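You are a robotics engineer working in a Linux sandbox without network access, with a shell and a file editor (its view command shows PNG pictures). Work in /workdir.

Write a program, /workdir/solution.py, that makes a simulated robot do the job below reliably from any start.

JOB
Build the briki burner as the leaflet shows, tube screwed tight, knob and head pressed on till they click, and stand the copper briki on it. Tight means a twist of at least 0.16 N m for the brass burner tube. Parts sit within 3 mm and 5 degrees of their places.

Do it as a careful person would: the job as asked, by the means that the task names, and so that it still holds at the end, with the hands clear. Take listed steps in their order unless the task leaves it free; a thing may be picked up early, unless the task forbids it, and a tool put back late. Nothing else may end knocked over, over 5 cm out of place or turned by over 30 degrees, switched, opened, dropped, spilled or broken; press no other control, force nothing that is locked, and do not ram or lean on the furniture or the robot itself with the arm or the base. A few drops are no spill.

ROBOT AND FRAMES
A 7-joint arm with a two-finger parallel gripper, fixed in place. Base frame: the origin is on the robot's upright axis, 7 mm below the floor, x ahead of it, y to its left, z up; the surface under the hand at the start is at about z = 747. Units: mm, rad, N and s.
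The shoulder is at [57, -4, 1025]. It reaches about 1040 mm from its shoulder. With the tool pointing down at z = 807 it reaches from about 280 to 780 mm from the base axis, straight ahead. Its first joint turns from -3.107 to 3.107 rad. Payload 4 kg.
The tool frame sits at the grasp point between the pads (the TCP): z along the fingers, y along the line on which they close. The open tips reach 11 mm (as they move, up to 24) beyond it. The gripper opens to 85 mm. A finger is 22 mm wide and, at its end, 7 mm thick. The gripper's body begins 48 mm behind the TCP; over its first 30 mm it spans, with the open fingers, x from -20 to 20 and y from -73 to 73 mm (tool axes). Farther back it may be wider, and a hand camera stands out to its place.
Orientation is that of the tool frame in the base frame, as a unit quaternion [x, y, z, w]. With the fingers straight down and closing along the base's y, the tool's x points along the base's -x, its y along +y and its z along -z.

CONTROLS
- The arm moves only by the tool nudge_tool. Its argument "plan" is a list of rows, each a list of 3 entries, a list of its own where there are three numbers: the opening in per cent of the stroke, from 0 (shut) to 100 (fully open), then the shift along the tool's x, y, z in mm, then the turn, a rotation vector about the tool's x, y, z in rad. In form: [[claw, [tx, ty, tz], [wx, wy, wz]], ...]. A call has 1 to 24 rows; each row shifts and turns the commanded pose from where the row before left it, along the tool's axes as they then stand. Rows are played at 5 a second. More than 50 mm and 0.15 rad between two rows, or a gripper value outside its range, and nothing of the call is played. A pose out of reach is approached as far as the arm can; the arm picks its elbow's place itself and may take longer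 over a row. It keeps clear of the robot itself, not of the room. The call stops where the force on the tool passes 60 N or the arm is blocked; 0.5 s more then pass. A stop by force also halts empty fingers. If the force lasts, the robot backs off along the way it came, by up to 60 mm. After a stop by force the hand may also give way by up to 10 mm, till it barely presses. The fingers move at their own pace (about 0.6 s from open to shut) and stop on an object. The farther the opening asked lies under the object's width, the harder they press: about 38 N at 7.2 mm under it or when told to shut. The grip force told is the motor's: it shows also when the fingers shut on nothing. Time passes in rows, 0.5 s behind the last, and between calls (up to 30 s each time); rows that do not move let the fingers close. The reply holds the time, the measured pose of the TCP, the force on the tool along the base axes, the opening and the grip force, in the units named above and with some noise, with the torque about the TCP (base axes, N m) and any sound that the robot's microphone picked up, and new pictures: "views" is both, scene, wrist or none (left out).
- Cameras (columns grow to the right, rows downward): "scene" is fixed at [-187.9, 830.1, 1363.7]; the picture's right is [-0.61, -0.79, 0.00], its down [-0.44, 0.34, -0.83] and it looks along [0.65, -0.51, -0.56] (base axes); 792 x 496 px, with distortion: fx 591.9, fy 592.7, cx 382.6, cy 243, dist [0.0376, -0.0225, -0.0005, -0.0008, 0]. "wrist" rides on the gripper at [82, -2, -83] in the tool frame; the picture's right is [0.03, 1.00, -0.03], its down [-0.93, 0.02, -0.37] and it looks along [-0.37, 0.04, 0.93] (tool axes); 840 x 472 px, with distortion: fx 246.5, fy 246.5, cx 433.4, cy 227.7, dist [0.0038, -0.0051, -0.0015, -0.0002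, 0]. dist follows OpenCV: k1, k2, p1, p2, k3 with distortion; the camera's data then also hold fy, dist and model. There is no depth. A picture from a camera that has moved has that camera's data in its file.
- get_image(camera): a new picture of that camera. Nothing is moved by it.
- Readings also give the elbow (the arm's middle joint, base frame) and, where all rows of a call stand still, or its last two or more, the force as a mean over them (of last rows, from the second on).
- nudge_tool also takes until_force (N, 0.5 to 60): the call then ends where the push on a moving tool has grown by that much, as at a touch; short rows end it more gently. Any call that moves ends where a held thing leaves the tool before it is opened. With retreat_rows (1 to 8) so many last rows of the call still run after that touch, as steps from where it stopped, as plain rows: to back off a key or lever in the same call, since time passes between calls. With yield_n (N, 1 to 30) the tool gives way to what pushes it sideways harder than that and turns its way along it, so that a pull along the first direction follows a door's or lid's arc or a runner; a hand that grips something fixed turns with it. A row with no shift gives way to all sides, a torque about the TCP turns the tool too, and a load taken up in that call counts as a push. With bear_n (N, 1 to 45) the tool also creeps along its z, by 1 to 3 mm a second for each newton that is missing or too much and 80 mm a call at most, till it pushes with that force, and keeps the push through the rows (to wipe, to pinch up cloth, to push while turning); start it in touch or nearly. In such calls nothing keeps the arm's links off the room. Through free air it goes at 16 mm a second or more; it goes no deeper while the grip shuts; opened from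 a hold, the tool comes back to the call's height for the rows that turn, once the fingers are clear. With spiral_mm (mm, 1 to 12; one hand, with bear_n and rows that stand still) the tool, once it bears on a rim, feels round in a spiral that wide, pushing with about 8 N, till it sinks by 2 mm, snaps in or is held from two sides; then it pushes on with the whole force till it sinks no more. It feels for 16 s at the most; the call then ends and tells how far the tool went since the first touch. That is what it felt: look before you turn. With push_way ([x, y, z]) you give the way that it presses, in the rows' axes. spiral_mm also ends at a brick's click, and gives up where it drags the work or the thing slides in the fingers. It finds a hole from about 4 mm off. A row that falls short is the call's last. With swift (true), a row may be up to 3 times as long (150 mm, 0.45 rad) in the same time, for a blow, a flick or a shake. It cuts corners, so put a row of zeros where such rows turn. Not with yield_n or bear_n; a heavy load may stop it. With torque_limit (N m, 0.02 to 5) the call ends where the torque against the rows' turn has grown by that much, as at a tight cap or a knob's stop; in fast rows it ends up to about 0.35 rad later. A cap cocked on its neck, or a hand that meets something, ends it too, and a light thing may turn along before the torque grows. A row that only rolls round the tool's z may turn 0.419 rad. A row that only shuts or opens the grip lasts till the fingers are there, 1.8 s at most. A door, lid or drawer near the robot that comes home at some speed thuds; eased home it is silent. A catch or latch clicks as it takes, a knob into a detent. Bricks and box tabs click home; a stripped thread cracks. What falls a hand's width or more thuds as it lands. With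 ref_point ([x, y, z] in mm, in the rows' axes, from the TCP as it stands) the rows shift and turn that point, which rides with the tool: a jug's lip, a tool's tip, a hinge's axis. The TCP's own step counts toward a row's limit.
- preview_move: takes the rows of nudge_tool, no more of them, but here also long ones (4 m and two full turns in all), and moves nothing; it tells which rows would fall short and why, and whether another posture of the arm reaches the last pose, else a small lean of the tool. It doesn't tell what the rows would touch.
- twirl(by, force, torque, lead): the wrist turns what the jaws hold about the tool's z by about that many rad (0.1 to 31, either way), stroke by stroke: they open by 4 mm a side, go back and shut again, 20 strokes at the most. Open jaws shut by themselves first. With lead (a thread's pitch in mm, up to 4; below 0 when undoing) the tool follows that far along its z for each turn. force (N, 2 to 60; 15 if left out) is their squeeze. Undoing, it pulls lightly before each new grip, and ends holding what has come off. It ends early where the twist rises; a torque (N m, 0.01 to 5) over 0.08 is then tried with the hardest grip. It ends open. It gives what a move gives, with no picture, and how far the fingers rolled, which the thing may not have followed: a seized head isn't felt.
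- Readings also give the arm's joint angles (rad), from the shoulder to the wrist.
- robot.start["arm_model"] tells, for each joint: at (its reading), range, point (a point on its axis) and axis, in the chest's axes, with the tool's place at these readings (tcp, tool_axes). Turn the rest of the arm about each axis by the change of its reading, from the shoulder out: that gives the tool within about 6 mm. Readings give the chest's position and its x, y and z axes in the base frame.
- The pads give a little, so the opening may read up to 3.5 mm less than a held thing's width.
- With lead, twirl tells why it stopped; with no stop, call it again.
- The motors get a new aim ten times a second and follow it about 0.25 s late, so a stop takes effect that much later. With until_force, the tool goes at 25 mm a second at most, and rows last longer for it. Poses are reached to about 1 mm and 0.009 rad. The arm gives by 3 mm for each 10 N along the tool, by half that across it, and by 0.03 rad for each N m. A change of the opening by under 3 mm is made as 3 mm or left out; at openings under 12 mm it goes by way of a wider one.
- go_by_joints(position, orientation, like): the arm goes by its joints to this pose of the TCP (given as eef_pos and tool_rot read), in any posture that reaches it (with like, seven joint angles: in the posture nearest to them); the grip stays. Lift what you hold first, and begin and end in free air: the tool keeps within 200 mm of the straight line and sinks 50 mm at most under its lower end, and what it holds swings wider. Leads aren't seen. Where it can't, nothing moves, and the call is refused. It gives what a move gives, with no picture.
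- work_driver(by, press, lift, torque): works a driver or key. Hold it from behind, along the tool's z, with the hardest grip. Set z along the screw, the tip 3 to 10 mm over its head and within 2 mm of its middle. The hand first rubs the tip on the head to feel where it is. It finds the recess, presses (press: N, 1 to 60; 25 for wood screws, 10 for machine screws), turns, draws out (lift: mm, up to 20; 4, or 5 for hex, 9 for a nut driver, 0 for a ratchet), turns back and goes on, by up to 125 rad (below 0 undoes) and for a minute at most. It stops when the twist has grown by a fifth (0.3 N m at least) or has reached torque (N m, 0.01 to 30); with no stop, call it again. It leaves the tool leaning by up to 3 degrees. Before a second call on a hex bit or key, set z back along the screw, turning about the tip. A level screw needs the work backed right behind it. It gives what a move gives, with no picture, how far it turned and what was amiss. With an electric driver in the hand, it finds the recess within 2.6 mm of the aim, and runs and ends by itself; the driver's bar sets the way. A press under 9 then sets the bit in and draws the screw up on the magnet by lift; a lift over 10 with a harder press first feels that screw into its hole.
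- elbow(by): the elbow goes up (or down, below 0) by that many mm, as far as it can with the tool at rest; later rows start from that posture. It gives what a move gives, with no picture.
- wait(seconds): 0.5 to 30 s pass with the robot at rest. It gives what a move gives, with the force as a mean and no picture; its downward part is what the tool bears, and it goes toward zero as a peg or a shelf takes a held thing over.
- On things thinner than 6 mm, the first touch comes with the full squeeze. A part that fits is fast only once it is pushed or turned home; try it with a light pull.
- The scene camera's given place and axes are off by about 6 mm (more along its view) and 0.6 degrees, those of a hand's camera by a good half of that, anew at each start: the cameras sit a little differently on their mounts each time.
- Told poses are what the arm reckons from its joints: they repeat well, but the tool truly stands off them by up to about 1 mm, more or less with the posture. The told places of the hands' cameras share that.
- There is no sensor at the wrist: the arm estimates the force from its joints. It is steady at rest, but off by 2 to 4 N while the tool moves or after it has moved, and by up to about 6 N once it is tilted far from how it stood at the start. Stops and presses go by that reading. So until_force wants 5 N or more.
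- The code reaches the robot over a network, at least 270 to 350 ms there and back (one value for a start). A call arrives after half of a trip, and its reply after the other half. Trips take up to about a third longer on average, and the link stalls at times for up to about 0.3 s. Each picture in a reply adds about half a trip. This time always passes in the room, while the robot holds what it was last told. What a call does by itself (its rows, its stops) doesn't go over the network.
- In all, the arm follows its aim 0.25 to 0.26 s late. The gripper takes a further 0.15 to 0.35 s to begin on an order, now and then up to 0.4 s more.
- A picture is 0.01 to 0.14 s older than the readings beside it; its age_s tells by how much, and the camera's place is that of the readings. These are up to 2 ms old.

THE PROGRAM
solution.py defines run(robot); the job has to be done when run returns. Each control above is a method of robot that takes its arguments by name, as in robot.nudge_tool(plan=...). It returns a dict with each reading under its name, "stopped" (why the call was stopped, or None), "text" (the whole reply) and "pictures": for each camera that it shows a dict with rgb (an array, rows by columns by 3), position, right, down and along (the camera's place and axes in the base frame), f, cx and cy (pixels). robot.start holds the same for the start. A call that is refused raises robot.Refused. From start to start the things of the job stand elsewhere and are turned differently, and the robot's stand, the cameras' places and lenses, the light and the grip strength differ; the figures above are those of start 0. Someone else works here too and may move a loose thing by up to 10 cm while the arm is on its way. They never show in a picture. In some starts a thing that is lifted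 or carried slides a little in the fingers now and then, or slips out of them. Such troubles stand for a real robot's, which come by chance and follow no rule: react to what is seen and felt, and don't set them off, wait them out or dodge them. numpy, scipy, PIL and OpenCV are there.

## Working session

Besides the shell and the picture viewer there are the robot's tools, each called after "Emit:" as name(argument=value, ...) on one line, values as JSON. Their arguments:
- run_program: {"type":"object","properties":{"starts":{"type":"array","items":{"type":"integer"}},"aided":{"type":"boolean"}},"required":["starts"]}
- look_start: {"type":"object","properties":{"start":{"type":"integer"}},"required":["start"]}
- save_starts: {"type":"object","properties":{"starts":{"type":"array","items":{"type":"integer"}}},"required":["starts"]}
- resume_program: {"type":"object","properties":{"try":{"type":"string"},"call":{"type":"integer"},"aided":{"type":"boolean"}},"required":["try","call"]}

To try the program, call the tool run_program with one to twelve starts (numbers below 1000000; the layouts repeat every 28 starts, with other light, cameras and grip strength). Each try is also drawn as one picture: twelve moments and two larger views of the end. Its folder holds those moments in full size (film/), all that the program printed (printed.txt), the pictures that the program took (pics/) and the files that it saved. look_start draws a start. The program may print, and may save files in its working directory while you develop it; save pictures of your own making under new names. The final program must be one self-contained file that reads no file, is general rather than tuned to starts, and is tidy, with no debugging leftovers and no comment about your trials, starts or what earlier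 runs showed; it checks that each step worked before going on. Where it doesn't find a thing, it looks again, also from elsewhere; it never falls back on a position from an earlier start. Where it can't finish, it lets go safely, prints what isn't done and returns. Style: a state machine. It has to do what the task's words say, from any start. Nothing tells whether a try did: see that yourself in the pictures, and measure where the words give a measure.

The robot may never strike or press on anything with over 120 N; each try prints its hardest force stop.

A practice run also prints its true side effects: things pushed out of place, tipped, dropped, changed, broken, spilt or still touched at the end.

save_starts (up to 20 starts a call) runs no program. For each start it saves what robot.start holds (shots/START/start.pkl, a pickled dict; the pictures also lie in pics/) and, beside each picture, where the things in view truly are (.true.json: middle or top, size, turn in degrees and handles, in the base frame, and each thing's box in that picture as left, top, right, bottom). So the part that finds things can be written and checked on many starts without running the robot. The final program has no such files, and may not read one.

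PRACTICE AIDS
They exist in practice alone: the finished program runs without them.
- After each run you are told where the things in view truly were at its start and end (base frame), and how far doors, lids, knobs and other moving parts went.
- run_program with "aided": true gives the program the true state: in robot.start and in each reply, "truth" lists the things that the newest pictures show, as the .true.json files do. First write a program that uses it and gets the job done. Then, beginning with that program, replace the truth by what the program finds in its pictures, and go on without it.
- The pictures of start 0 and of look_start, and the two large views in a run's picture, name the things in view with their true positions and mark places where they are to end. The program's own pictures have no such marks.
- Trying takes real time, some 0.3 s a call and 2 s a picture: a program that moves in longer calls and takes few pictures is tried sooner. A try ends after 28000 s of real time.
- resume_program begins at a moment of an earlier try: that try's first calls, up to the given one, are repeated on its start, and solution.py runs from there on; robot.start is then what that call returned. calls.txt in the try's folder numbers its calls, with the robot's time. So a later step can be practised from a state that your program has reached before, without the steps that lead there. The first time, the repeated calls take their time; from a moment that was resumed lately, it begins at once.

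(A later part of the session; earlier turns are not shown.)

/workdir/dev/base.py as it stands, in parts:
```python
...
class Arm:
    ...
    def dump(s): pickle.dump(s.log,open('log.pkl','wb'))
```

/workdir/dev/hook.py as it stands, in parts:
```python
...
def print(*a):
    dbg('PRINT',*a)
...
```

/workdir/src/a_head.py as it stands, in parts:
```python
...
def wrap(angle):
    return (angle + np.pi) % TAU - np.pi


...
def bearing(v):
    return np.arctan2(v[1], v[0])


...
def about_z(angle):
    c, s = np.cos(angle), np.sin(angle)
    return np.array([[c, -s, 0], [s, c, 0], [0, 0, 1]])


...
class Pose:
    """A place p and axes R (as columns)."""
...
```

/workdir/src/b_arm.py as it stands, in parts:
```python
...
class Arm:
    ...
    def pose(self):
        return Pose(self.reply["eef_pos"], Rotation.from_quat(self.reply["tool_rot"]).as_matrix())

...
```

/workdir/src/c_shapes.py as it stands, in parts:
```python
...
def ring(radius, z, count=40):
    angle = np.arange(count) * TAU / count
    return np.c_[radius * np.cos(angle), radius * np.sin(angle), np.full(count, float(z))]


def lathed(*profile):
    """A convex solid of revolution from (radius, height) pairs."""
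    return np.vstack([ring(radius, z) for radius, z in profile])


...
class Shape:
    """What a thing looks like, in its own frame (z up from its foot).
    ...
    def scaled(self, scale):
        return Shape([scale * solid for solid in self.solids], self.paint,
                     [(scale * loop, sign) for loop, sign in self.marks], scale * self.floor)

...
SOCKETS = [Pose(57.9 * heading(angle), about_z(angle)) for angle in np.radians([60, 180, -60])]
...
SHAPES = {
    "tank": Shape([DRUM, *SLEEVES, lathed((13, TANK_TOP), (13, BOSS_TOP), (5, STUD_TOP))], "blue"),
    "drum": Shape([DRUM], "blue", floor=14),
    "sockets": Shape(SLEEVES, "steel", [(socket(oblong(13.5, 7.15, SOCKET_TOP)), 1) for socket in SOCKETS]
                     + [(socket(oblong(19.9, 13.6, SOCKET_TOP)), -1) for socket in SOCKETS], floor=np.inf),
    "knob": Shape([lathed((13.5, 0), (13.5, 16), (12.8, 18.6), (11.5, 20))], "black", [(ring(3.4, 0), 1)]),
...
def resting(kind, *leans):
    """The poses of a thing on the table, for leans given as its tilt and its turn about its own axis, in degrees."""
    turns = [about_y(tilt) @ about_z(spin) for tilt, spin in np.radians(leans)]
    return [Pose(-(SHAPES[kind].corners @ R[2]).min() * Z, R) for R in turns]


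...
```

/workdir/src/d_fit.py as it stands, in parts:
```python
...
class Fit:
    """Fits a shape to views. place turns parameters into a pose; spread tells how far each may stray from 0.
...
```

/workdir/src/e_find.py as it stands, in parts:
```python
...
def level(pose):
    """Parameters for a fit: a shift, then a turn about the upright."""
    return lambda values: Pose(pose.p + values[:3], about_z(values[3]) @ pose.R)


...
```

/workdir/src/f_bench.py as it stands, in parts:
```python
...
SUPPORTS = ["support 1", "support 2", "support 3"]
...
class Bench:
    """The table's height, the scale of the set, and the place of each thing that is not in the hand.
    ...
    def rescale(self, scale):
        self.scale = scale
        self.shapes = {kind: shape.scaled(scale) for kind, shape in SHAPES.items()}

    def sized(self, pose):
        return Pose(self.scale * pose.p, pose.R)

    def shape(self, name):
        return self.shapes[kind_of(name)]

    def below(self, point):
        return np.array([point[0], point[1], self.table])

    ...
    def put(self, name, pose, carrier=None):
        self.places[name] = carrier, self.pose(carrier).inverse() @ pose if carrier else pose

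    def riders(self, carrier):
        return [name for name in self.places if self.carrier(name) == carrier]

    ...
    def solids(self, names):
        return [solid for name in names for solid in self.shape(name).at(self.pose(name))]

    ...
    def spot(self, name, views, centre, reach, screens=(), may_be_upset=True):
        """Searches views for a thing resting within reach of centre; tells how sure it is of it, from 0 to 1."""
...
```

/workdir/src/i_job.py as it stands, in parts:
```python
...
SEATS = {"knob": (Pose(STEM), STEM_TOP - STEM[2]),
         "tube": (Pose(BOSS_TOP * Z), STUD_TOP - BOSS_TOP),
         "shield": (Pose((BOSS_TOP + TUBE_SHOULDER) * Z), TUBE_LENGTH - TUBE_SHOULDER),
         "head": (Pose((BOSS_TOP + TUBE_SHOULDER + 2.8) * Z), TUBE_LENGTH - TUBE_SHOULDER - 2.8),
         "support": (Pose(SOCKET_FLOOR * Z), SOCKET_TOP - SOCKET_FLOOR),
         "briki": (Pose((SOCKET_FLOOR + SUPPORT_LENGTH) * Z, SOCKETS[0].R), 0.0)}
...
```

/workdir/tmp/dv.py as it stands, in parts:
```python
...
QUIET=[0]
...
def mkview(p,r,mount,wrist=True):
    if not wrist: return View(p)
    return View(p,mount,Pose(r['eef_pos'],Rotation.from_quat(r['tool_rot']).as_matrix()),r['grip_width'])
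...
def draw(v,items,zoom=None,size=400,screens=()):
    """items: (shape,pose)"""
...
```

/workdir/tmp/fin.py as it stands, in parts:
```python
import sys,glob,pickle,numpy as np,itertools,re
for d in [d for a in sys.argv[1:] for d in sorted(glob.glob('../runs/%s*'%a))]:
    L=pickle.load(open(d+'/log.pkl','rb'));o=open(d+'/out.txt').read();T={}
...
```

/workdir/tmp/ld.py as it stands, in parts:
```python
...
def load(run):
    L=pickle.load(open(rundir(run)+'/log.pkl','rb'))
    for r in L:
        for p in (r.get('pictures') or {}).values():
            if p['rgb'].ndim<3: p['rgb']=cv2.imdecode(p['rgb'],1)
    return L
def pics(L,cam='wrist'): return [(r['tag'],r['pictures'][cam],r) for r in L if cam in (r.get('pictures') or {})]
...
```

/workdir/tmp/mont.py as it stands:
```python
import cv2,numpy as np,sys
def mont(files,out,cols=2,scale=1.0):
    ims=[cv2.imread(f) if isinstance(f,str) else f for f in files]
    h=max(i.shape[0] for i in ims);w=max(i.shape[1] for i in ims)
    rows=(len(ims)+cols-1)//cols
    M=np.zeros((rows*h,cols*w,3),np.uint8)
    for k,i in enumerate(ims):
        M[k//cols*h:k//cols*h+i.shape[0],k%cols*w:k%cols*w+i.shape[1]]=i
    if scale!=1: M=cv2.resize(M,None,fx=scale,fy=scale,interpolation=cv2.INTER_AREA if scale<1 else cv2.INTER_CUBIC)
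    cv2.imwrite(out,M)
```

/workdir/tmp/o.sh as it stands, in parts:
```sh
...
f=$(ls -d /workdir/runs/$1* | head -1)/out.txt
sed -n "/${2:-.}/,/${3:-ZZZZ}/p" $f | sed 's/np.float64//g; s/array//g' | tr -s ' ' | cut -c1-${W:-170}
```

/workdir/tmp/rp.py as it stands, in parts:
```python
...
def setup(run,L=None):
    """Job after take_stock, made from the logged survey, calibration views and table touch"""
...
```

```bash
cd /workdir/tmp; cat ld.py; cat > t60.py <<'E'
from rp import *
import sys,glob
from multiprocessing import Pool
QUIET[0]=1
def one(run):
    job,L,P,V=setup(run);b=job.bench;out=[run]
    ks=[k for k,p in enumerate(P) if 'look<confirm' in p[0]]
    if len(ks)<8: return run+' --'
    for n in ('knob','tube','shield','head'): b.places[n]=('tank',b.sized(SEATS[n][0]))
    for n,s in zip(SUPPORTS,SOCKETS): b.places[n]=('tank',b.sized(s@SEATS['support'][0]))
    for label,kk in (('sup3',[ks[-2]]),('briki',list(range(ks[-1],len(P))))):
        t=[t for t in P[kk[-1]][2]['truth'] if t['name'].endswith('tank')][0]
        true=Pose(b.below(t['centre']),about_z(np.radians(t['yaw']-90)))
        b.put('tank',Pose(true.p+[1.8,-1.2,0],true.R@about_z(.01)))
        if label=='briki': b.places['briki']=('tank',b.sized(SEATS['briki'][0]))
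        views=[V(k) for k in kk];sc=b.solids(b.riders('tank'))
        f=Fit(views,b.shapes['sockets'],level(b.pose('tank')),(3,3,0,.01),5,sc)
        d=Fit(views,b.shapes['drum'],level(b.pose('tank')),(5,5,0,0),5,sc)
        out.append('%s sock %s %.1f n%d q%.2f drum %s n%d q%.2f |'%(label,(f.pose.p-true.p)[:2].round(1),np.degrees(wrap(f.pose.yaw-true.yaw)),f.count,f.quality,(d.pose.p-true.p)[:2].round(1),d.count,d.quality))
    return ' '.join(out)
runs=[d.split('/')[-1] for a in sys.argv[1:] for d in sorted(glob.glob('../runs/%s*'%a))]
with Pool(4) as p:
    for l in p.imap(one,runs): print(l,flush=True)
E
nproc; time python3 t60.py 043 038
```

```text
import pickle,cv2,numpy as np,glob
from mont import mont
np.set_printoptions(suppress=True,precision=2,linewidth=200)
def rundir(run): return sorted(glob.glob('/workdir/runs/%s*'%run))[0]
def load(run):
    L=pickle.load(open(rundir(run)+'/log.pkl','rb'))
    for r in L:
        for p in (r.get('pictures') or {}).values():
            if p['rgb'].ndim<3: p['rgb']=cv2.imdecode(p['rgb'],1)
    return L
def pics(L,cam='wrist'): return [(r['tag'],r['pictures'][cam],r) for r in L if cam in (r.get('pictures') or {})]
def allpics(L): return [(r['tag'],list(r['pictures'].values())[-1],r) for r in L if r.get('pictures')]
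def bgr(p): return np.ascontiguousarray(p['rgb'][:,:,::-1])
2
043_start103 sup3 sock [-0.6  0.4] -0.0 n13 q0.92 drum [-0.2 -1.1] n48 q0.83 | briki sock [ 1.8 -1.2] 0.6 n0 q0.00 drum [-0.7 -0. ] n190 q0.97 |
043_start120 sup3 sock [-0.7 -1.3] 0.2 n12 q1.00 drum [-0.4  0.4] n43 q0.95 | briki sock [ 1.8 -1.2] 0.6 n0 q0.00 drum [ 1.1 -0.4] n170 q0.97 |
043_start123 sup3 sock [ 1.8 -1.2] 0.6 n0 q0.00 drum [-0.2 -1.2] n53 q1.00 | briki sock [ 1.8 -1.2] 0.6 n0 q0.00 drum [-0.1 -0.9] n197 q0.96 |
043_start124 sup3 sock [-0.9  1.2] 0.1 n18 q0.94 drum [-0.5  0.5] n64 q0.69 | briki sock [-0.9  0.9] -0.3 n31 q0.84 drum [-0.6  0.9] n218 q0.88 |
043_start125 sup3 sock [-0.5  0.9] -0.2 n23 q0.96 drum [-0.1  0.8] n143 q0.89 | briki sock [-0.4  0.8] -0.2 n11 q0.92 drum [-0.6  0.5] n226 q0.88 |
043_start126 sup3 sock [ 1.8 -1.2] 0.6 n0 q0.00 drum [-0.7  3.3] n35 q1.00 | briki sock [ 1.8 -1.2] 0.6 n0 q0.00 drum [-0.1  0.6] n179 q0.93 |
043_start127 sup3 sock [-0.7 -0.2] 0.0 n17 q0.94 drum [-0.3 -1.6] n54 q0.69 | briki sock [-0.8 -0.5] 0.1 n17 q1.00 drum [-0.7 -0.7] n196 q0.86 |
043_start128 --
043_start129 sup3 sock [-0.   1.4] 0.0 n15 q1.00 drum [-0.   1.1] n52 q0.98 | briki sock [ 1.8 -1.2] 0.6 n0 q0.00 drum [-0.9  1.6] n178 q0.98 |
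043_start130 sup3 sock [-0.4 -0.3] 0.6 n8 q0.67 drum [-0.2 -0.6] n48 q0.81 | briki sock [ 1.8 -1.2] 0.6 n0 q0.00 drum [-0.6 -0.5] n172 q0.98 |
043_start131 sup3 sock [0.2 0.9] -0.1 n16 q0.94 drum [ 0.3 -0.2] n53 q0.94 | briki sock [ 1.8 -1.2] 0.6 n0 q0.00 drum [-0.8  1.3] n215 q0.99 |
043_start64 sup3 sock [ 1.8 -1.2] 0.6 n0 q0.00 drum [-0.5  0.8] n40 q0.85 | briki sock [ 1.8 -1.2] 0.6 n0 q0.00 drum [-0.3  0.2] n145 q0.98 |
038_start100 sup3 sock [-0.4 -0.3] -0.2 n20 q0.95 drum [ 0.2 -0.7] n71 q0.94 | briki sock [-0.8  0.1] -0.5 n44 q1.00 drum [-0.7 -0.3] n363 q0.87 |
038_start112 sup3 sock [0.1 0.4] -0.0 n10 q0.83 drum [-0.3  0.2] n47 q0.74 | briki sock [ 1.8 -1.2] 0.6 n0 q0.00 drum [-1. -0.] n194 q0.97 |
038_start113 sup3 sock [ 0.1 -0.7] 0.1 n12 q1.00 drum [ 0.6 -0.8] n50 q0.98 | briki sock [ 1.8 -1.2] 0.6 n0 q0.00 drum [-0.4 -0.9] n216 q0.97 |
038_start114 sup3 sock [-0.7  0.7] -0.1 n9 q0.75 drum [-0.1  0.2] n44 q1.00 | briki sock [ 1.8 -1.2] 0.6 n0 q0.00 drum [-0.8  0.4] n184 q0.89 |
038_start115 sup3 sock [-0.   0.4] -0.1 n42 q0.93 drum [-0.1  0.4] n46 q0.87 | briki sock [-0.1  1.1] -0.1 n21 q1.00 drum [-0.2  1.1] n266 q0.85 |
038_start116 sup3 sock [ 0.9 -0.3] 0.5 n15 q1.00 drum [ 0.2 -0.3] n57 q0.51 | briki sock [ 0.6 -0.5] 0.4 n9 q0.75 drum [1.2 0.1] n211 q0.79 |
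038_start117 sup3 sock [ 0.1 -0.9] 0.6 n9 q0.75 drum [ 0.3 -0.6] n87 q0.95 | briki sock [-0.8 -0.7] 0.5 n6 q0.50 drum [-0.1 -0.6] n198 q0.99 |
038_start118 sup3 sock [ 1.8 -1.2] 0.6 n0 q0.00 drum [-0.  -0.1] n87 q0.70 | briki sock [-0.9  0.3] 0.5 n17 q1.00 drum [-0.9 -0. ] n197 q0.92 |
038_start119 sup3 sock [0.3 0.3] 0.2 n15 q1.00 drum [-0.7  0.4] n57 q0.84 | briki sock [0.2 0.4] 0.4 n9 q0.75 drum [-0.5  0.5] n220 q0.89 |
038_start120 sup3 sock [-0.2 -1.6] 0.2 n10 q0.83 drum [ 0.1 -1.2] n44 q0.91 | briki sock [ 1.8 -1.2] 0.6 n0 q0.00 drum [ 1.3 -0.5] n178 q0.97 |
038_start121 sup3 sock [ 1.8 -1.2] 0.6 n0 q0.00 drum [-0.5  0.2] n63 q0.83 | briki sock [ 1.8 -1.2] 0.6 n0 q0.00 drum [-0.6  0.2] n153 q0.96 |
038_start122 sup3 sock [-0.3 -0.4] -0.3 n15 q1.00 drum [-0.3 -0.6] n50 q0.98 | briki sock [ 1.8 -1.2] 0.6 n0 q0.00 drum [-0.6 -0.9] n215 q0.77 |
real	3m3.785s
user	6m2.809s
sys	0m1.625s
```

```bash
cd /workdir; grep -vE "REFUSED|^  #|^      \|" runs/043_start128/out.txt | sed -n '/slipped/,$p' | sed 's/np.float64//g' | tr -s ' ' | cut -c1-190 | head -90; grep -n "" runs/043_start128/calls.txt | sed -n 160,185p | cut -c1-150
```

```text
PRINT head: it slipped out of the fingers
STATE recover head
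STATE find head
spot head [([550.0, 431.0, 751.0], 82, 0.34), ([567.0, 431.0, 751.0], 82, 0.29), ([563.0, 424.0, 751.0], 82, 0.23)] ERR [-1.1 -0.4 0.8] 0.0 tilt 79
spot head [([563.0, 431.0, 735.0], 0, 0.43), ([550.0, 431.0, 751.0], 82, 0.41), ([549.0, 433.0, 751.0], 82, 0.26)] ERR [ 3.3 -0.1 -6.5] 0.0 tilt 79
spot head [([550.0, 431.0, 751.0], 82, 0.42), ([563.0, 431.0, 735.0], 0, 0.35), ([549.0, 433.0, 751.0], 82, 0.22)] ERR [-0.8 -0. 0.8] 0.0 tilt 79
STATE choose head
grasp seats inf None
grasp stands inf None
grasp beds inf None
PRINT head: there is no way to take it
STATE recover head
STATE find head
spot head [([562.0, 432.0, 754.0], 180, 0.24), ([549.0, 432.0, 751.0], 82, 0.22)] ERR [ 1.9 0.9 -6.5] 0.0 tilt 79
spot head [([549.0, 431.0, 751.0], 82, 0.26), ([549.0, 432.0, 751.0], 82, 0.26), ([549.0, 434.0, 751.0], 82, 0.24)] ERR [-1.4 0.3 0.8] 0.0 tilt 79
spot head [([550.0, 431.0, 751.0], 82, 0.34), ([550.0, 432.0, 751.0], 82, 0.27), ([549.0, 434.0, 751.0], 82, 0.25)] ERR [-0.5 -0.1 0.8] 0.0 tilt 79
spot head [([550.0, 430.0, 751.0], 82, 0.33), ([549.0, 432.0, 751.0], 82, 0.25), ([549.0, 434.0, 751.0], 82, 0.25)] ERR [-0.5 -0.1 0.8] 0.0 tilt 79
STATE choose head
grasp seats inf None
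grasp stands inf None
grasp beds inf None
PRINT head: there is no way to take it
STATE recover head
STATE find head
STATE survey head
STATE take_stock head
spot drum (array([532.94, 347.15, 735.06]), (0.23755080608004978))
tank [0.5 0.24 0. 0. ] q 1.00 n 103 shown 0.57 ERR [0.4 0.4 0. ] 0.4 tilt 0
tank [ 0.44 0.27 0. -0.01] q 1.00 n 104 shown 0.57 ERR [0.4 0.4 0. ] 0.4 tilt 0
spot block [([637.0, 190.0, 735.0], 0, 0.63), ([637.0, 190.0, 735.0], 0, 0.63), ([637.0, 190.0, 735.0], 0, 0.63)] 
slots [0.89 0.9 0.94]
spot briki [([695.0, 413.0, 735.0], 0, 0.71), ([695.0, 413.0, 735.0], 0, 0.46)] ERR [ 1.1 0.6 -0.2] 0.2 tilt 0
spot head [([121.0, 555.0, 754.0], 180, 0.4), ([551.0, 431.0, 751.0], 82, 0.32), ([551.0, 431.0, 751.0], 82, 0.32)] ERR [-439.4 124.2 -6.5] 0.0 tilt 79
STATE choose head
grasp seats inf None
grasp stands inf None
grasp beds 2.56 2.88
STATE approach head
sight head [-0.14 2.64 0. 0. ] q 0.42 in 0.28 shown 1.00 ERR [-439.5 126.8 -6.5] 0.0 tilt 79
PRINT head: it is no longer where it was seen
STATE recover head
STATE find head
spot head [([40.0, 648.0, 751.0], 82, 0.36), ([40.0, 649.0, 751.0], 82, 0.36), ([27.0, 637.0, 751.0], 82, 0.35)] ERR [-523.2 208.6 0.8] 0.0 tilt 79
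spot head [([120.0, 546.0, 751.0], 82, 0.27), ([38.0, 649.0, 751.0], 82, 0.26), ([33.0, 641.0, 754.0], 180, 0.24)] ERR [-442.4 124.3 0.8] 0.0 tilt 79
spot head [([121.0, 556.0, 754.0], 180, 0.26), ([113.0, 561.0, 751.0], 82, 0.26), ([35.0, 642.0, 754.0], 180, 0.25)] ERR [-439.2 124.9 -6.5] 0.0 tilt 79
spot head [([120.0, 555.0, 754.0], 180, 0.26), ([39.0, 637.0, 751.0], 82, 0.26), ([39.0, 649.0, 751.0], 82, 0.24)] ERR [-439.8 124.1 -6.5] 0.0 tilt 79
STATE choose head
grasp seats inf None
grasp stands inf None
grasp beds 3.16 2.88
STATE approach head
sight head [-1.03 3.23 0. 0. ] q 0.38 in 0.76 shown 1.00 ERR [-440.9 127.3 -6.5] 0.0 tilt 79
PRINT head: it is no longer where it was seen
STATE recover head
STATE find head
spot head [([39.0, 649.0, 751.0], 82, 0.39), ([40.0, 649.0, 751.0], 82, 0.38), ([39.0, 649.0, 751.0], 82, 0.37)] ERR [-523.1 208.7 0.8] 0.0 tilt 79
spot head [([38.0, 636.0, 751.0], 82, 0.26), ([39.0, 636.0, 751.0], 82, 0.25), ([33.0, 641.0, 754.0], 180, 0.24)] ERR [-525.2 213.6 0.8] 0.0 tilt 79
spot head [([112.0, 556.0, 751.0], 82, 0.27), ([128.0, 552.0, 751.0], 82, 0.27), ([128.0, 556.0, 751.0], 82, 0.26)] ERR [-440.1 129.3 0.8] 0.0 tilt 79
spot head [([127.0, 556.0, 751.0], 82, 0.28), ([128.0, 557.0, 751.0], 82, 0.27), ([118.0, 558.0, 754.0], 180, 0.27)] ERR [-441.1 128.9 0.8] 0.0 tilt 79
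STATE choose head
grasp seats inf None
grasp stands 1.49 1.18
STATE approach head
sight head [-0.3 -0.1 0. -0.04] q 0.35 in 0.70 shown 1.00 ERR [-447.5 127.5 0.8] 0.0 tilt 79
PRINT head: it is no longer where it was seen
STATE recover head
STATE find head
STATE survey head
STATE take_stock head
spot drum (array([532.57, 347.19, 735.06]), (0.337688039810365))
tank [ 0.63 -0.21 0. -0. ] q 0.98 n 120 shown 0.67 ERR [ 0.2 -0. 0. ] 0.1 tilt 0
tank [ 0.62 -0.2 0. -0.01] q 0.98 n 120 shown 0.67 ERR [ 0.2 -0. 0. ] 0.1 tilt 0
spot block [([637.0, 190.0, 735.0], 0, 0.66), ([637.0, 190.0, 735.0], 0, 0.66), ([637.0, 190.0, 735.0], 0, 0.65)] 
slots [0.83 0.86 0.87]
spot briki [([695.0, 413.0, 735.0], 0, 0.71), ([695.0, 413.0, 735.0], 0, 0.48)] ERR [ 0.9 0.5 -0.2] 0.2 tilt 0
spot head [([123.0, 555.0, 754.0], 180, 0.33), ([551.0, 430.0, 751.0], 82, 0.31), ([551.0, 431.0, 751.0], 82, 0.28)] ERR [-437.4 124.5 -6.5] 0.0 tilt 79
STATE choose head
grasp seats inf None
grasp stands inf None
grasp beds 2.46 2.88
STATE approach head
sight head [-2.83 0.33 0. 0. ] q 0.31 in 0.18 shown 1.00 ERR [-440.2 124.8 -6.5] 0.0 tilt 79
PRINT head: it is no longer where it was seen
STATE recover head
STATE find head
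spot head [([26.0, 639.0, 751.0], 82, 0.36), ([39.0, 649.0, 751.0], 82, 0.35), ([27.0, 637.0, 751.0], 82, 0.3)] ERR [-524.4 209.3 0.8] 0.0 tilt 79
spot head [([119.0, 555.0, 754.0], 180, 0.26), ([33.0, 641.0, 754.0], 180, 0.25), ([38.0, 649.0, 751.0], 82, 0.25)] ERR [-440.8 123.8 -6.5] 0.0 tilt 79
spot head [([35.0, 642.0, 754.0], 180, 0.26), ([119.0, 558.0, 754.0], 180, 0.25), ([38.0, 651.0, 751.0], 82, 0.24)] ERR [-525.4 211.1 -6.5] 0.0 tilt 79
spot head [([120.0, 558.0, 754.0], 180, 0.27), ([35.0, 642.0, 754.0], 180, 0.26), ([39.0, 649.0, 751.0], 82, 0.23)] ERR [-439.5 126.7 -6.5] 0.0 tilt 79
STATE choose head
160:160 480.0 s nudge_tool
161:161 482.4 s nudge_tool
162:162 484.2 s nudge_tool
163:163 486.0 s nudge_tool
164:164 487.0 s go_by_joints
165:165 488.2 s nudge_tool
166:166 490.1 s nudge_tool
167:167 491.7 s nudge_tool
168:168 492.2 s get_image
169:169 498.2 s go_by_joints
170:170 498.8 s get_image
171:171 509.3 s go_by_joints
172:172 509.7 s get_image
173:173 515.5 s nudge_tool
174:174 520.0 s go_by_joints
175:175 520.4 s get_image
176:176 527.1 s go_by_joints
177:177 527.5 s get_image
178:178 538.8 s go_by_joints
179:179 539.1 s get_image
180:180 548.6 s go_by_joints
181:181 549.1 s get_image
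182:182 555.7 s nudge_tool
183:183 557.0 s nudge_tool
184:184 559.1 s go_by_joints
185:185 559.5 s get_image
```

```bash
cd /workdir/tmp; cat > t61.py <<'E'
from rp import *
L=load('043_start128');P=pics(L)
ks=[k for k,p in enumerate(P) if 'looks_round' in p[0]]
print([(k,p[0][:28],round(p[2]['time'])) for k,p in enumerate(P) if 470<p[2]['time']<640])
k0=[k for k in ks if P[k][2]['time']>487]
print([t for t in P[k0[0]][2]['truth'] if t['name'].split()[-1] in('head','tank')])
ims=[bgr(P[k][1]) for k in k0[:3]+[k0[7]]]
cv2.imwrite('a.jpg',np.vstack([np.hstack(ims[:2]),np.hstack(ims[2:])]))
E
python3 t61.py
```

```text
[(34, 'look<sight<approach', 473), (35, 'look<sight<approach', 475), (36, 'look<look_at<looks_round', 492), (37, 'look<look_at<looks_round', 498), (38, 'look<look_at<looks_round', 509), (39, 'look<look_at<looks_round', 520), (40, 'look<look_at<looks_round', 527), (41, 'look<look_at<looks_round', 539), (42, 'look<look_at<looks_round', 549), (43, 'look<survey<survey', 559), (44, 'look<survey<survey', 562), (45, 'look<survey<survey', 564), (46, 'look<survey<survey', 567), (47, 'look<survey<survey', 570), (48, 'look<survey<survey', 572), (49, 'look<sight<approach', 600), (50, 'look<look_at<looks_round', 606), (51, 'look<look_at<looks_round', 614), (52, 'look<look_at<looks_round', 626), (53, 'look<look_at<looks_round', 635)]
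[{'name': 'blue burner tank', 'centre': [533.0, 347.0, 770.0], 'size': [140.0, 140.0, 70.0], 'yaw': 5.0, 'tilt': 0, 'foot_top_z': [735.0, 805.0]}, {'name': 'brass burner head', 'centre': [560.0, 431.0, 751.0], 'size': [34.0, 34.0, 19.0], 'yaw': -65.0, 'tilt': 79, 'foot_top_z': [727.0, 774.0]}]
```

View /workdir/tmp/a.jpg

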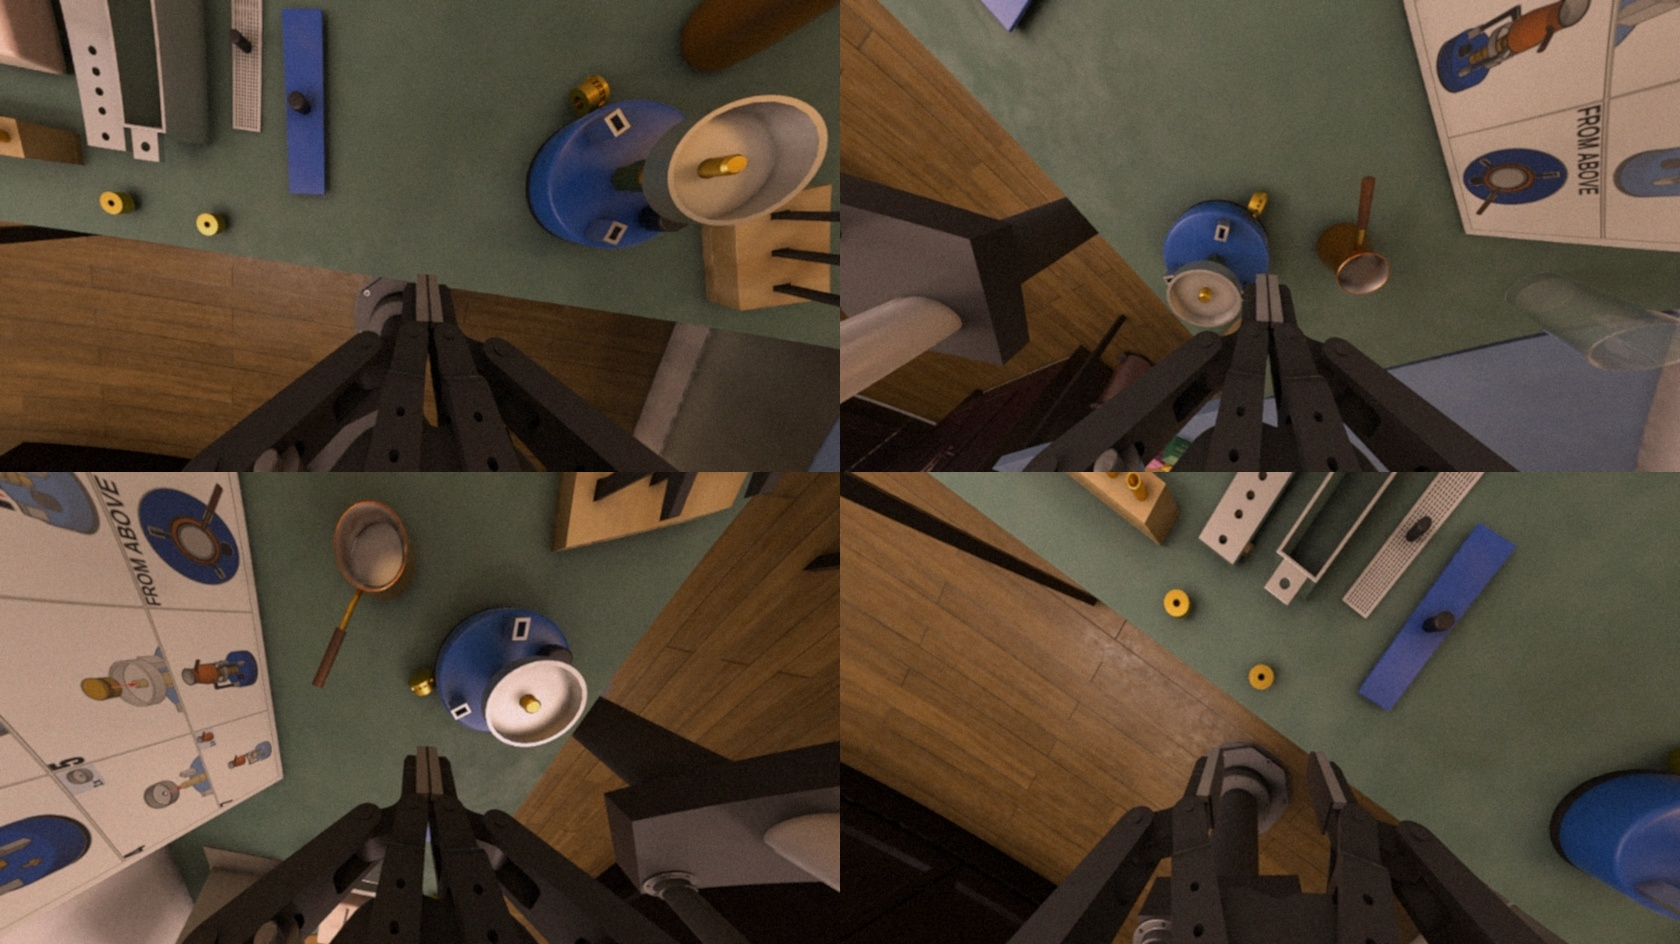

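```bash
cd /workdir/tmp; cat ../src/e_find.py | sed -n 1,130p; cat > t62.py <<'E'
from rp import *
QUIET[0]=1
job,L,P,V=setup('043_start128');b=job.bench
pickle.dump((b.mount,b.table,b.scale),open('cal128.pkl','wb'))
QUIET[0]=0
views=[V(k) for k in (36,37,38,40,41,42)]
b.spot('head',views[:3],np.array([560,431,735.]),60)
p=b.pose('head');print(p.p,np.degrees(p.tilt),np.degrees(bearing(p.axis)))
f=Fit(views,b.shape('head'),level(p),(3,3,0,.1),3);print(f.quality,f.inside,f.outside)
ims=[draw(v,[(b.shape('head'),f.pose)]) for v in views]
cv2.imwrite('a.jpg',np.vstack([np.hstack(ims[:3]),np.hstack(ims[3:])]))
E
python3 t62.py
```

```text
# ---------------------------------------------------------------- finding things

def level(pose):
    """Parameters for a fit: a shift, then a turn about the upright."""
    return lambda values: Pose(pose.p + values[:3], about_z(values[3]) @ pose.R)


def any_way(pose, pivot):
    """Parameters for a fit: a shift, then a turn about a pivot."""
    return lambda values: pose.turned(turn(values[3:]), pivot) + values[:3]


def paint_share(views, points, paint):
    """How well the views that show them match a paint at rows of points."""
    total = weight = 0
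    for view in views:
        shown = view.shows(points)
        total = total + shown * view.painted(view.project(points), paint)
        weight = weight + shown
    return total / (weight + 0.1)


def grid(centre, reach, step):
    offsets = np.arange(-reach, reach + step / 2, step)
    return centre + offsets[:, None, None] * X + offsets[None, :, None] * Y


def blobs(views, paint, centre, reach, radius, count):
    """The places round centre, at its height, where a patch of a paint stands out best."""
    step = float(np.clip(radius / 4, 3, 8))
    points = grid(centre, reach + 2 * radius, step)
    share = paint_share(views, points, paint)
    table = paint_share(views, points, "table")
    inner, outer = 0.5 * radius / step, 1.2 * radius / step
    score = ((ndimage.gaussian_filter(share, inner) - 0.8 * ndimage.gaussian_filter(share, outer))
             * ramp(ndimage.gaussian_filter(table, outer), 0.05, 0.4))
    peaks = ((score == ndimage.maximum_filter(score, 2 * int(radius / step) + 1)) & (score > 0.08)
             & (norm(points - centre) < reach))
    return points[peaks][np.argsort(-score[peaks])[:count]]


def nearest_views(views, point, count=3):
    showing = [view for view in views if view.shows(point + ring(15, 0, 6)).all()]
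    return sorted(showing, key=lambda view: norm(view.camera.p - point))[:count]


def best_overlap(views, shape, rest, spot, radius, yaws):
    """The pose near a spot in which a resting shape is best covered by its paint."""
    probes = rest(shape.probes)
    middle = probes.mean(0) * [1, 1, 0]
    places = grid(spot, 0.6 * radius, 0.15 * radius).reshape(-1, 3)
    turned = np.array([(probes - middle) @ about_z(yaw).T for yaw in yaws])
    points = (places[:, None, None] + turned).reshape(-1, len(probes), 3)
    score = paint_share(views, points, shape.paint).mean(1).reshape(len(places), len(yaws))
    place, yaw = np.unravel_index(np.argmax(score - 0.02 * norm(places - spot)[:, None] / radius), score.shape)
    return Pose(places[place], about_z(yaws[yaw])) @ (rest + -middle)


def search(views, shape, rest, centre, reach, is_round, rise=0.0):
    """Fits of a shape resting on the table within reach of centre, which lies on the table."""
    probes = rest(shape.probes)
    radius = np.sqrt(ConvexHull(probes[:, :2]).volume / np.pi) + 1
    height = np.percentile(probes[:, 2], 60) * Z
    length, width = np.ptp(probes[:, :2], axis=0)
    all_round = np.arange(0, TAU, TAU / 36).reshape(2 if length > 1.5 * width else 9, -1)
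    sectors = [[bearing(centre)]] if is_round else all_round
    fits = []
    for spot in blobs(views, shape.paint, centre + height, reach, radius, 8 if reach > 250 else 4):
        near = nearest_views(views, spot)
        if not near:
            continue
        for yaws in sectors:
            guess = best_overlap(near, shape, rest, spot - height, radius, yaws)
            fits.append(Fit(near, shape, level(guess), (10, 10, rise, 0 if is_round else 0.3), 6))
    return fits


def search_propped(views, shape, centre, reach, known):
    """Fits of a shape in any pose near centre, from where in space all views have its paint.

    known: points on other things, where it can't be.
    """
    step, rng = 3.0, np.random.default_rng(0)
    cells = grid(centre, reach, step)[:, :, None] + np.arange(0, 150, step)[:, None] * Z
    rows = cells.reshape(len(cells), -1, 3)
    fields = []
    for view in views:
        paint = view.painted(view.project(rows), shape.paint).reshape(cells.shape[:3])
        fields.append(np.where(view.shows(cells), paint - ndimage.gaussian_filter(paint, (7, 7, 0)), 0.2))
    is_free = cKDTree(known).query(cells, distance_upper_bound=6)[0] > 6
    field = ndimage.gaussian_filter(np.min(fields, 0).clip(0) * is_free, 0.7)
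    middle = shape.probes.mean(0)

    def rated(places, turns):
        points = places[:, None] + (shape.probes - middle) @ turns.transpose(0, 2, 1)
        return ndimage.map_coordinates(field, ((points - cells[0, 0, 0]) / step).T, order=1).mean(0)

    places = rng.choice(cells[field >= 0.5 * field.max()], 8192)
    turns = Rotation.random(len(places), random_state=0).as_matrix()
    score = rated(places, turns)
    for stride in np.geomspace(1, 0.15, 10):
        for _ in range(int(6 / stride)):
            moved = places + rng.normal(0, 6 * stride, places.shape)
            turned = turn(rng.normal(0, 0.4 * stride, places.shape)) @ turns
            trial = rated(moved, turned)
            better = trial > score
            places[better], turns[better], score[better] = moved[better], turned[better], trial[better]
        order = np.argsort(-score)
        unlike = np.unique(np.rint(np.c_[places / 30, turns[..., 0], turns[..., 2]])[order], True, axis=0)[1]
        best = order[np.sort(unlike)[:len(score) // 2 + 8]]
        places, turns, score = places[best], turns[best], score[best]
    return [Fit(views, shape, any_way(Pose(place - R @ middle, R), place), (5, 5, 8, 0.2, 0.2, 0.2), 4)
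            for place, R in zip(places, turns)]


def face_tank(views, pose, scale):
    """Turns a tank's pose so that its sockets and its stem are where the views have them."""
    yaws = np.arange(0, TAU, TAU / 240)
    rims = np.vstack([socket(oblong(16.7, 10.4, SOCKET_TOP)) for socket in SOCKETS])
    holes = np.vstack([socket(oblong(6, 1, SOCKET_TOP)) for socket in SOCKETS])
    score = 0
    for points, weights in ((rims, (1, -1, 1)), (holes, (0, 0, -1)), (STEM + ring(4, 1, 6), (1, -1, 0))):
        turned = np.array([Pose(pose.p, about_z(yaw))(scale * points) for yaw in yaws])
        for view in views:
            values = view.colours(view.project(turned)) @ weights
            score = score + ((values - np.median(values)) * view.shows(turned)).mean(1)
    return Pose(pose.p, about_z(yaws[np.argmax(score)]))


def face_briki(views, pose, scale):
spot head [([550.0, 431.0, 751.0], 82, 0.41), ([563.0, 431.0, 735.0], 0, 0.34), ([549.0, 433.0, 751.0], 82, 0.25)]
[549.83 430.64 750.51] 82.0 1.751671401833698
0.6459143968871596 0.9872963502745314 0.714940899839768
```

View /workdir/tmp/a.jpg

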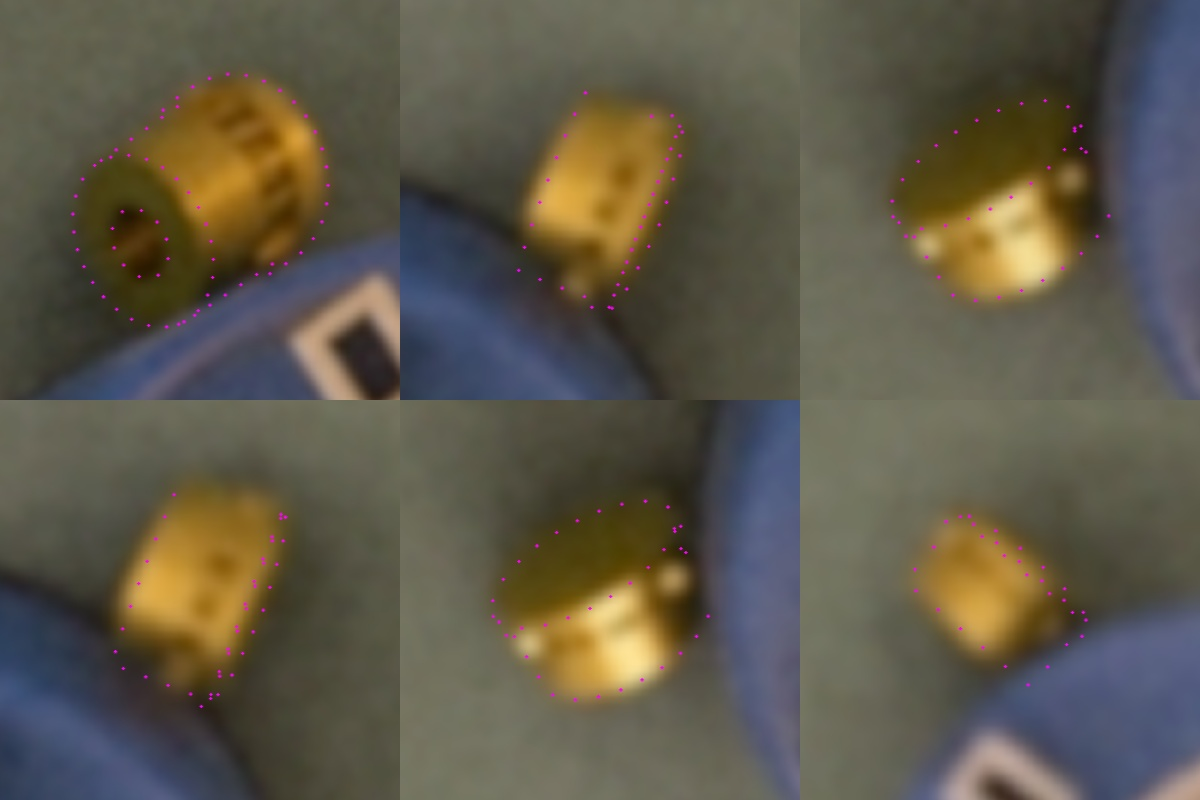

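```bash
cd /workdir/tmp; sed -n 130,270p ../src/e_find.py; cat > t63.py <<'E'
from rp import *
L=load('043_start128');P=pics(L);b=Bench();b.mount[:],b.centre[2],s=pickle.load(open('cal128.pkl','rb'));b.rescale(s)
V=lambda k:mkview(P[k][1],P[k][2],b.mount)
views=[V(k) for k in (36,37,38,40,41,42)]
for foot,mid,tilt in ((16.6,16.6,82),(16.6,16.6,79),(15.3,16.6,79),(15.3,15.3,79),(15,16,79),(14.5,16.6,79)):
    SHAPES['head']=Shape([lathed((foot, 0), (mid, 14)), lathed((17.9, 14), (17.9, 17.3), (12, 19), (1, 20))], "brass",[(ring(17.8, 17.1), 0), (ring(foot, 0), 0), (ring(6.7, 0), 1)], floor=15)
    sh=SHAPES['head'].scaled(s);rest=b.sized(resting('head',(tilt,0))[0])
    f=Fit(views,sh,level(Pose([549.8,430.6,b.table],about_z(.03))@rest),(3,3,0,.1),3);print(foot,mid,tilt,'%.2f %.2f %.2f'%(f.quality,f.inside,f.outside),f.pose(10*s*Z),f.count)
E
python3 t63.py
```

```text
def face_briki(views, pose, scale):
    """Turns a briki's pose so that its handle is where the views have a warm-coloured streak, if they have one."""
    yaws = np.arange(0, TAU, TAU / 360)
    score = np.zeros(len(yaws))
    for start, end, aside, weights in (((36, 0, 66), (46, 0, 73), 6, (1, -1, 0.5)),
                                       ((46, 0, 73), (68, 0, 83), 6, (2, -2, 1)),
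                                       ((76, 0, 86), (120, 0, 102), 11, (2, 0, 0))):
        lines = [scale * (np.linspace(start, end, 8) + side * aside * Y) for side in (0, -1, 1)]
        turned = [np.array([Pose(pose.p, about_z(yaw))(line) for yaw in yaws]) for line in lines]
        for view in views:
            middle, left, right = (view.colours(view.project(points)) @ weights for points in turned)
            score += (np.maximum(middle - np.maximum(left, right), 0) * view.shows(turned[0])).mean(1)
    return Pose(pose.p, about_z(yaws[np.argmax(score)])) if score.max() > 0.8 else pose


def calibrate(views, guess, scale, rise):
    """Finds the tank's pose and scale, and corrects the hand camera's mount, from views all round the tank.

    rise tells how far off the guess may be in height.
    """
    drum, sockets = SHAPES["drum"].scaled(scale), SHAPES["sockets"].scaled(scale)
    edges, poses = [], []
    for view in views:
        fit = max((Fit([view], drum, level(guess + up * Z), (20, 20, 20, 0), slide=14) for up in (-20, 0, 20)),
                  key=lambda fit: fit.quality * fit.inside)
        fit = Fit([view], sockets, level(face_tank([view], fit.pose, scale)), (10, 10, 10, 0.1), slide=4)
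        if fit.quality > 0.6 and fit.shown > 0.5:
            edges += Fit.edges([view], sockets, fit.pose, (), 0, 1.5)
            poses.append(fit.pose)
    if len(edges) < 3:
        raise Setback("the tank's sockets were not made out")
    mount, start = views[0].mount, Pose(guess.p, poses[0].R)

    def place(values):
        mount[:] = values[5:]
        return Pose(start.p + values[:3], about_z(values[3]) @ start.R * (1 + values[4]))

    spread = np.array([30, 30, rise, 0.3, 0.1, 4, 4, 4, 0.006, 0.006, 0.006])
    values = np.zeros(len(spread))
    for softness in (10, 2, 0.5):
        values = Fit.solve(edges, place, values, spread, softness)
    edges = Fit.edges([e.view for e in edges], sockets, place(values * spread), (), 0, 2.5)
    values = Fit.solve(edges, place, values, spread, 0.5) * spread
    pose = place(values)
    agreement = [(abs(e.misses(pose)) < 1).sum() / len(e.points) for e in edges]
    dbg('calib', len(edges), np.array(agreement), mount[:3], mount[3:] * 1000, pose.p, scale * (1 + values[4]))
    if min(agreement) < 0.5:
        mount[:] = 0
        raise Setback("the views of the tank do not agree")
    return Pose(pose.p, about_z(pose.yaw)), scale * (1 + values[4])


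def filled(mask):
    """The convex hull of a mask."""
    whole = np.zeros(mask.shape, np.uint8)
    if mask.any():
        cv2.fillConvexPoly(whole, cv2.convexHull(cv2.findNonZero(mask.astype(np.uint8))), 1)
    return whole > 0


def largest(mask):
    labels, _ = ndimage.label(mask)
    return mask & (labels == np.argmax(np.bincount(labels.ravel(), mask.ravel())))


class Clutter:
    """Heights of everything on the work table and its neighbour that is no part of the job."""

    CELL, TALL = 5.0, 300.0
    GLASS_RADIUS, GLASS_HEIGHT = 38.5, 92.0

    def __init__(self, views, centre, known):
        self.cells = grid(centre, 750, self.CELL)
        pixels = [view.project(self.cells) for view in views]
        shown = [view.shows(self.cells) for view in views]
        green, slate = ([ndimage.binary_opening(seen & (view.painted(at, paint) > 0.5))
                        for view, at, seen in zip(views, pixels, shown)] for paint in ("table", "slate"))
        self.table = filled(largest(np.any(green, 0)))
        neighbour = filled(largest(np.any(slate, 0) & ~self.table))
        bare = [g & self.table | b & neighbour for g, b in zip(green, slate)]
        open_to_view = np.any([view.shows(self.cells, known) for view in views], 0)
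        taken = open_to_view & ~np.any(bare, 0)
        self.elbow_room = self.CELL * ndimage.distance_transform_edt(self.table & ~ndimage.binary_opening(taken))
        self.to_edge = self.CELL * ndimage.distance_transform_edt(self.table)
        limit = self.easel_heights(taken)
        taken = ndimage.binary_opening(taken & (self.table | neighbour), np.ones((4, 4)))
        self.heights = taken * np.minimum(self.carved(views, bare), limit)
        for glass in self.glasses(views, centre, known):
            under = norm((self.cells - glass)[..., :2]) < self.GLASS_RADIUS + 4
            if (open_to_view & (self.table | neighbour))[under].mean() > 0.7:
                self.heights[under] = np.maximum(self.heights[under], self.GLASS_HEIGHT + 4)
        lowest = ndimage.minimum_filter(self.heights, 3)
        walls = [self.cells[(lowest <= z) & (self.heights > z)] + z * Z for z in np.arange(0, self.TALL, 10)]
        self.tree = cKDTree(np.vstack([*walls, (self.cells + self.heights[..., None] * Z)[self.heights > 0]]))

    def easel_heights(self, taken):
        """A bound on the heights: what is as wide as a leaflet's easel slopes up away from the robot."""
        wide = ndimage.distance_transform_edt(ndimage.distance_transform_edt(taken) < 16) < 24
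        index = np.indices(taken.shape)
        outward = np.moveaxis(unit(self.cells[..., :2]), -1, 0)
        behind = np.cumprod([ndimage.map_coordinates(taken, index - k * outward, order=0) for k in range(32)], 0)
        return np.where(wide, 40 + 1.7 * self.CELL * behind.sum(0), self.TALL)

    def carved(self, views, bare):
        """For each cell, the least height at which some view sees bare table behind it."""
        heights = np.full(self.table.shape, self.TALL)
        for view, mask in zip(views, bare):
            eye = view.camera.p - self.cells[0, 0]
            for z in np.arange(20, min(self.TALL, 0.8 * eye[2]), 10):
                gain = eye[2] / (eye[2] - z)
                behind = ndimage.affine_transform(mask, np.eye(2) * gain, eye[:2] / self.CELL * (1 - gain), order=0)
                heights[behind] = np.minimum(heights[behind], z + 10)
        return heights

    def glasses(self, views, centre, known):
        """Drinking glasses hide no table; they are found by edges that run round at the height of their rims."""
        points = grid(centre + self.GLASS_HEIGHT * Z, 600, 2.0)
        offsets = grid(np.zeros(3), 44, 2.0)
        rim = 1.0 * (abs(norm(offsets) - self.GLASS_RADIUS) < 3)
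        across = rim * np.exp(2j * np.arctan2(offsets[..., 1], offsets[..., 0]))
        total = weight = 0
        for view in views:
            red = np.log(view.sample(view.project(points))[..., 0] + 8)
            slope = np.gradient(red, axis=0) + 1j * np.gradient(red, axis=1)
            shown = view.shows(points, known) * np.exp(-(norm(points - view.camera.p) / 450) ** 2)
            total = total + shown * slope ** 2 / (abs(slope) ** 2 + 0.012 ** 2)
            weight = weight + shown
        score = ((cv2.filter2D(total.real, -1, across.real) + cv2.filter2D(total.imag, -1, across.imag))
                 / (cv2.filter2D(weight, -1, rim) + 0.2 * rim.sum()))
        return points[(score == ndimage.maximum_filter(score, 31)) & (score > 0.38)]

    def cell(self, point):
        index = np.rint((point - self.cells[0, 0])[:2] / self.CELL).astype(int)
        return tuple(np.clip(index, 0, len(self.table) - 1))


16.6 16.6 82 0.65 0.99 0.72 [559.38 430.95 751.82] 257
16.6 16.6 79 0.64 0.99 0.72 [559.48 430.95 752.17] 262
15.3 16.6 79 0.69 0.99 0.74 [559.89 431.66 750.97] 252
15.3 15.3 79 0.67 0.99 0.74 [559.92 431.69 750.97] 247
15 16 79 0.65 0.99 0.74 [559.9  431.77 750.86] 248
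14.5 16.6 79 0.63 0.99 0.74 [559.78 431.82 750.86] 249
```

```bash
cd /workdir; cat runs/036_start100/printed.txt | head -30; grep -l "no way to put" runs/*/out.txt runs/*/printed.txt 2>/dev/null; grep -c "grasp beds" runs/04*/out.txt runs/038*/out.txt runs/034*/out.txt | grep -v ":0"; grep -n -B3 -A12 "REFUSED" runs/043_start131/out.txt | grep -v REFUSED | tr -s ' ' | cut -c1-150 | head -70; grep REFUSED runs/043_start131/out.txt | sort | uniq -c | cut -c1-300
```

```text
tube: it slipped out of the fingers
tube: it slipped out of the fingers
head: it slipped out of the fingers
head: there is no way to put it there
head: there is no way to put it there
head: there is no way to put it there
briki: it is no longer where it was seen
The burner is built and the briki stands on it.
runs/036_start100/printed.txt
runs/043_start103/out.txt:1
runs/043_start120/out.txt:1
runs/043_start128/out.txt:7
runs/043_start131/out.txt:1
runs/043_start64/out.txt:1
runs/038_start100/out.txt:2
runs/038_start117/out.txt:1
runs/038_start119/out.txt:1
runs/038_start120/out.txt:1
141- #75 go<move<travel t217 [265.4, 548.1, 1052.4] F [-0.8, -0.7, -2.4] w 20.3 q3 -0.09
142- #76 swing<travel<carry t221 [26.7, 772.4, 1040.7] F [-3.5, -0.4, 1.4] w 20.3 q3 -0.05
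143- #77 swing<travel<carry t225 [53.2, 826.1, 1110.7] F [-4.5, -0.2, 0.3] w 20.3 q3 0.00
145- #78 swing<travel<carry t229 [176.8, 713.5, 1082.1] F [-3.4, -0.7, 1.8] w 20.3 q3 -0.01
147- #79 swing<travel<carry t230 [205.9, 664.9, 1070.6] F [-4.2, -1.2, 1.0] w 20.3 q3 -0.02
151- #80 swing<travel<carry t233 [214.8, 645.5, 1066.5] F [-3.4, -1.6, 0.9] w 20.3 q3 -0.02
155- #81 go<move<travel t235 [215.1, 645.5, 1073.6] F [-4.0, -0.9, 2.9] w 20.3 q3 -0.02
159- #82 swing<travel<carry t237 [229.2, 611.5, 1073.1] F [-3.3, -2.1, 1.5] w 20.3 q3 -0.02
163- #83 swing<travel<carry t240 [233.9, 598.5, 1072.4] F [-3.8, -2.9, 1.3] w 20.3 q3 -0.01
167- #84 go<move<travel t242 [234.3, 599.0, 1092.6] F [-3.2, -2.2, 1.9] w 20.3 q3 -0.08
171- #85 swing<travel<carry t244 [241.2, 576.7, 1092.1] F [-4.0, -2.2, 0.6] w 20.3 q3 -0.08
179- #86 go<move<travel t248 [241.2, 577.4, 1114.1] F [-4.0, -1.7, -0.4] w 20.3 q3 -0.09
183- #87 swing<travel<carry t250 [245.7, 561.2, 1113.4] F [-5.3, -1.3, 0.8] w 20.3 q3 -0.09
187- #88 swing<travel<carry t252 [247.2, 556.0, 1112.6] F [-5.9, -0.8, -0.2] w 20.3 q3 -0.09
191- #89 go<move<travel t255 [247.7, 555.8, 1134.0] F [-3.9, -3.6, -1.1] w 20.3 q3 -0.09
199- #90 swing<travel<carry t258 [249.6, 550.2, 1133.4] F [-5.3, -3.1, -0.3] w 20.3 q3 -0.09
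203- #91 go<move<travel t261 [249.3, 550.8, 1153.4] F [-4.8, -2.4, -0.2] w 20.3 q3 -0.15
211- #92 swing<travel<carry t265 [250.4, 546.3, 1152.5] F [-4.9, -0.8, 0.0] w 20.3 q3 -0.15
215- #93 go<move<travel t267 [250.5, 546.9, 1174.0] F [-3.1, 0.4, -1.9] w 20.3 q3 -0.16
223- #94 swing<travel<carry t270 [251.2, 543.5, 1172.9] F [-3.7, -0.2, -1.7] w 20.3 q3 -0.16
227- #95 go<move<travel t273 [251.0, 543.7, 1193.8] F [-4.1, -1.8, -1.2] w 20.3 q3 -0.17
235- #96 swing<travel<carry t276 [251.8, 540.6, 1193.3] F [-4.4, -1.7, -1.0] w 20.3 q3 -0.17
239-PRINT tube: there is no clear way for the hand
240-STATE recover tube
241- #97 grip<recover t279 [251.7, 540.7, 1193.3] F [-4.4, -1.6, -0.8] w 20.3 q3 -0.17
242-STATE carry tube
243- #98 swing<travel<carry t283 [257.0, 523.0, 901.0] F [-2.7, -4.2, -0.6] w 20.3 q3 -0.01
244-STATE lower tube
245- #99 go<feel<lower {'until_force': 9} t288 [258.1, 522.1, 799.0] F [-5.7, -1.0, -0.6] w 20.3 q3 0.01
246- #100 go<feel<lower {'until_force': 7.0} t290 [258.3, 523.0, 792.5] F [-5.9, -2.1, 1.0] w 20.3 q3 0.01
247- #101 go<feel<lower {'until_force': 7.0} t292 [258.7, 522.9, 778.3] F [-4.8, -2.8, 0.2] w 20.3 q3 0.02
248- | stopped in row 8: the force on the tool changed by as much as was asked; the commanded pose now lies on the row's line, as far along as the too
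249-height -0.1 entry 0.0
250- TRUE tube [ 0.43 -0.12 -0.13] tilt 0 vs 1 w 20.3
     76   REFUSED go_by_joints it found no way there; nothing moved
```

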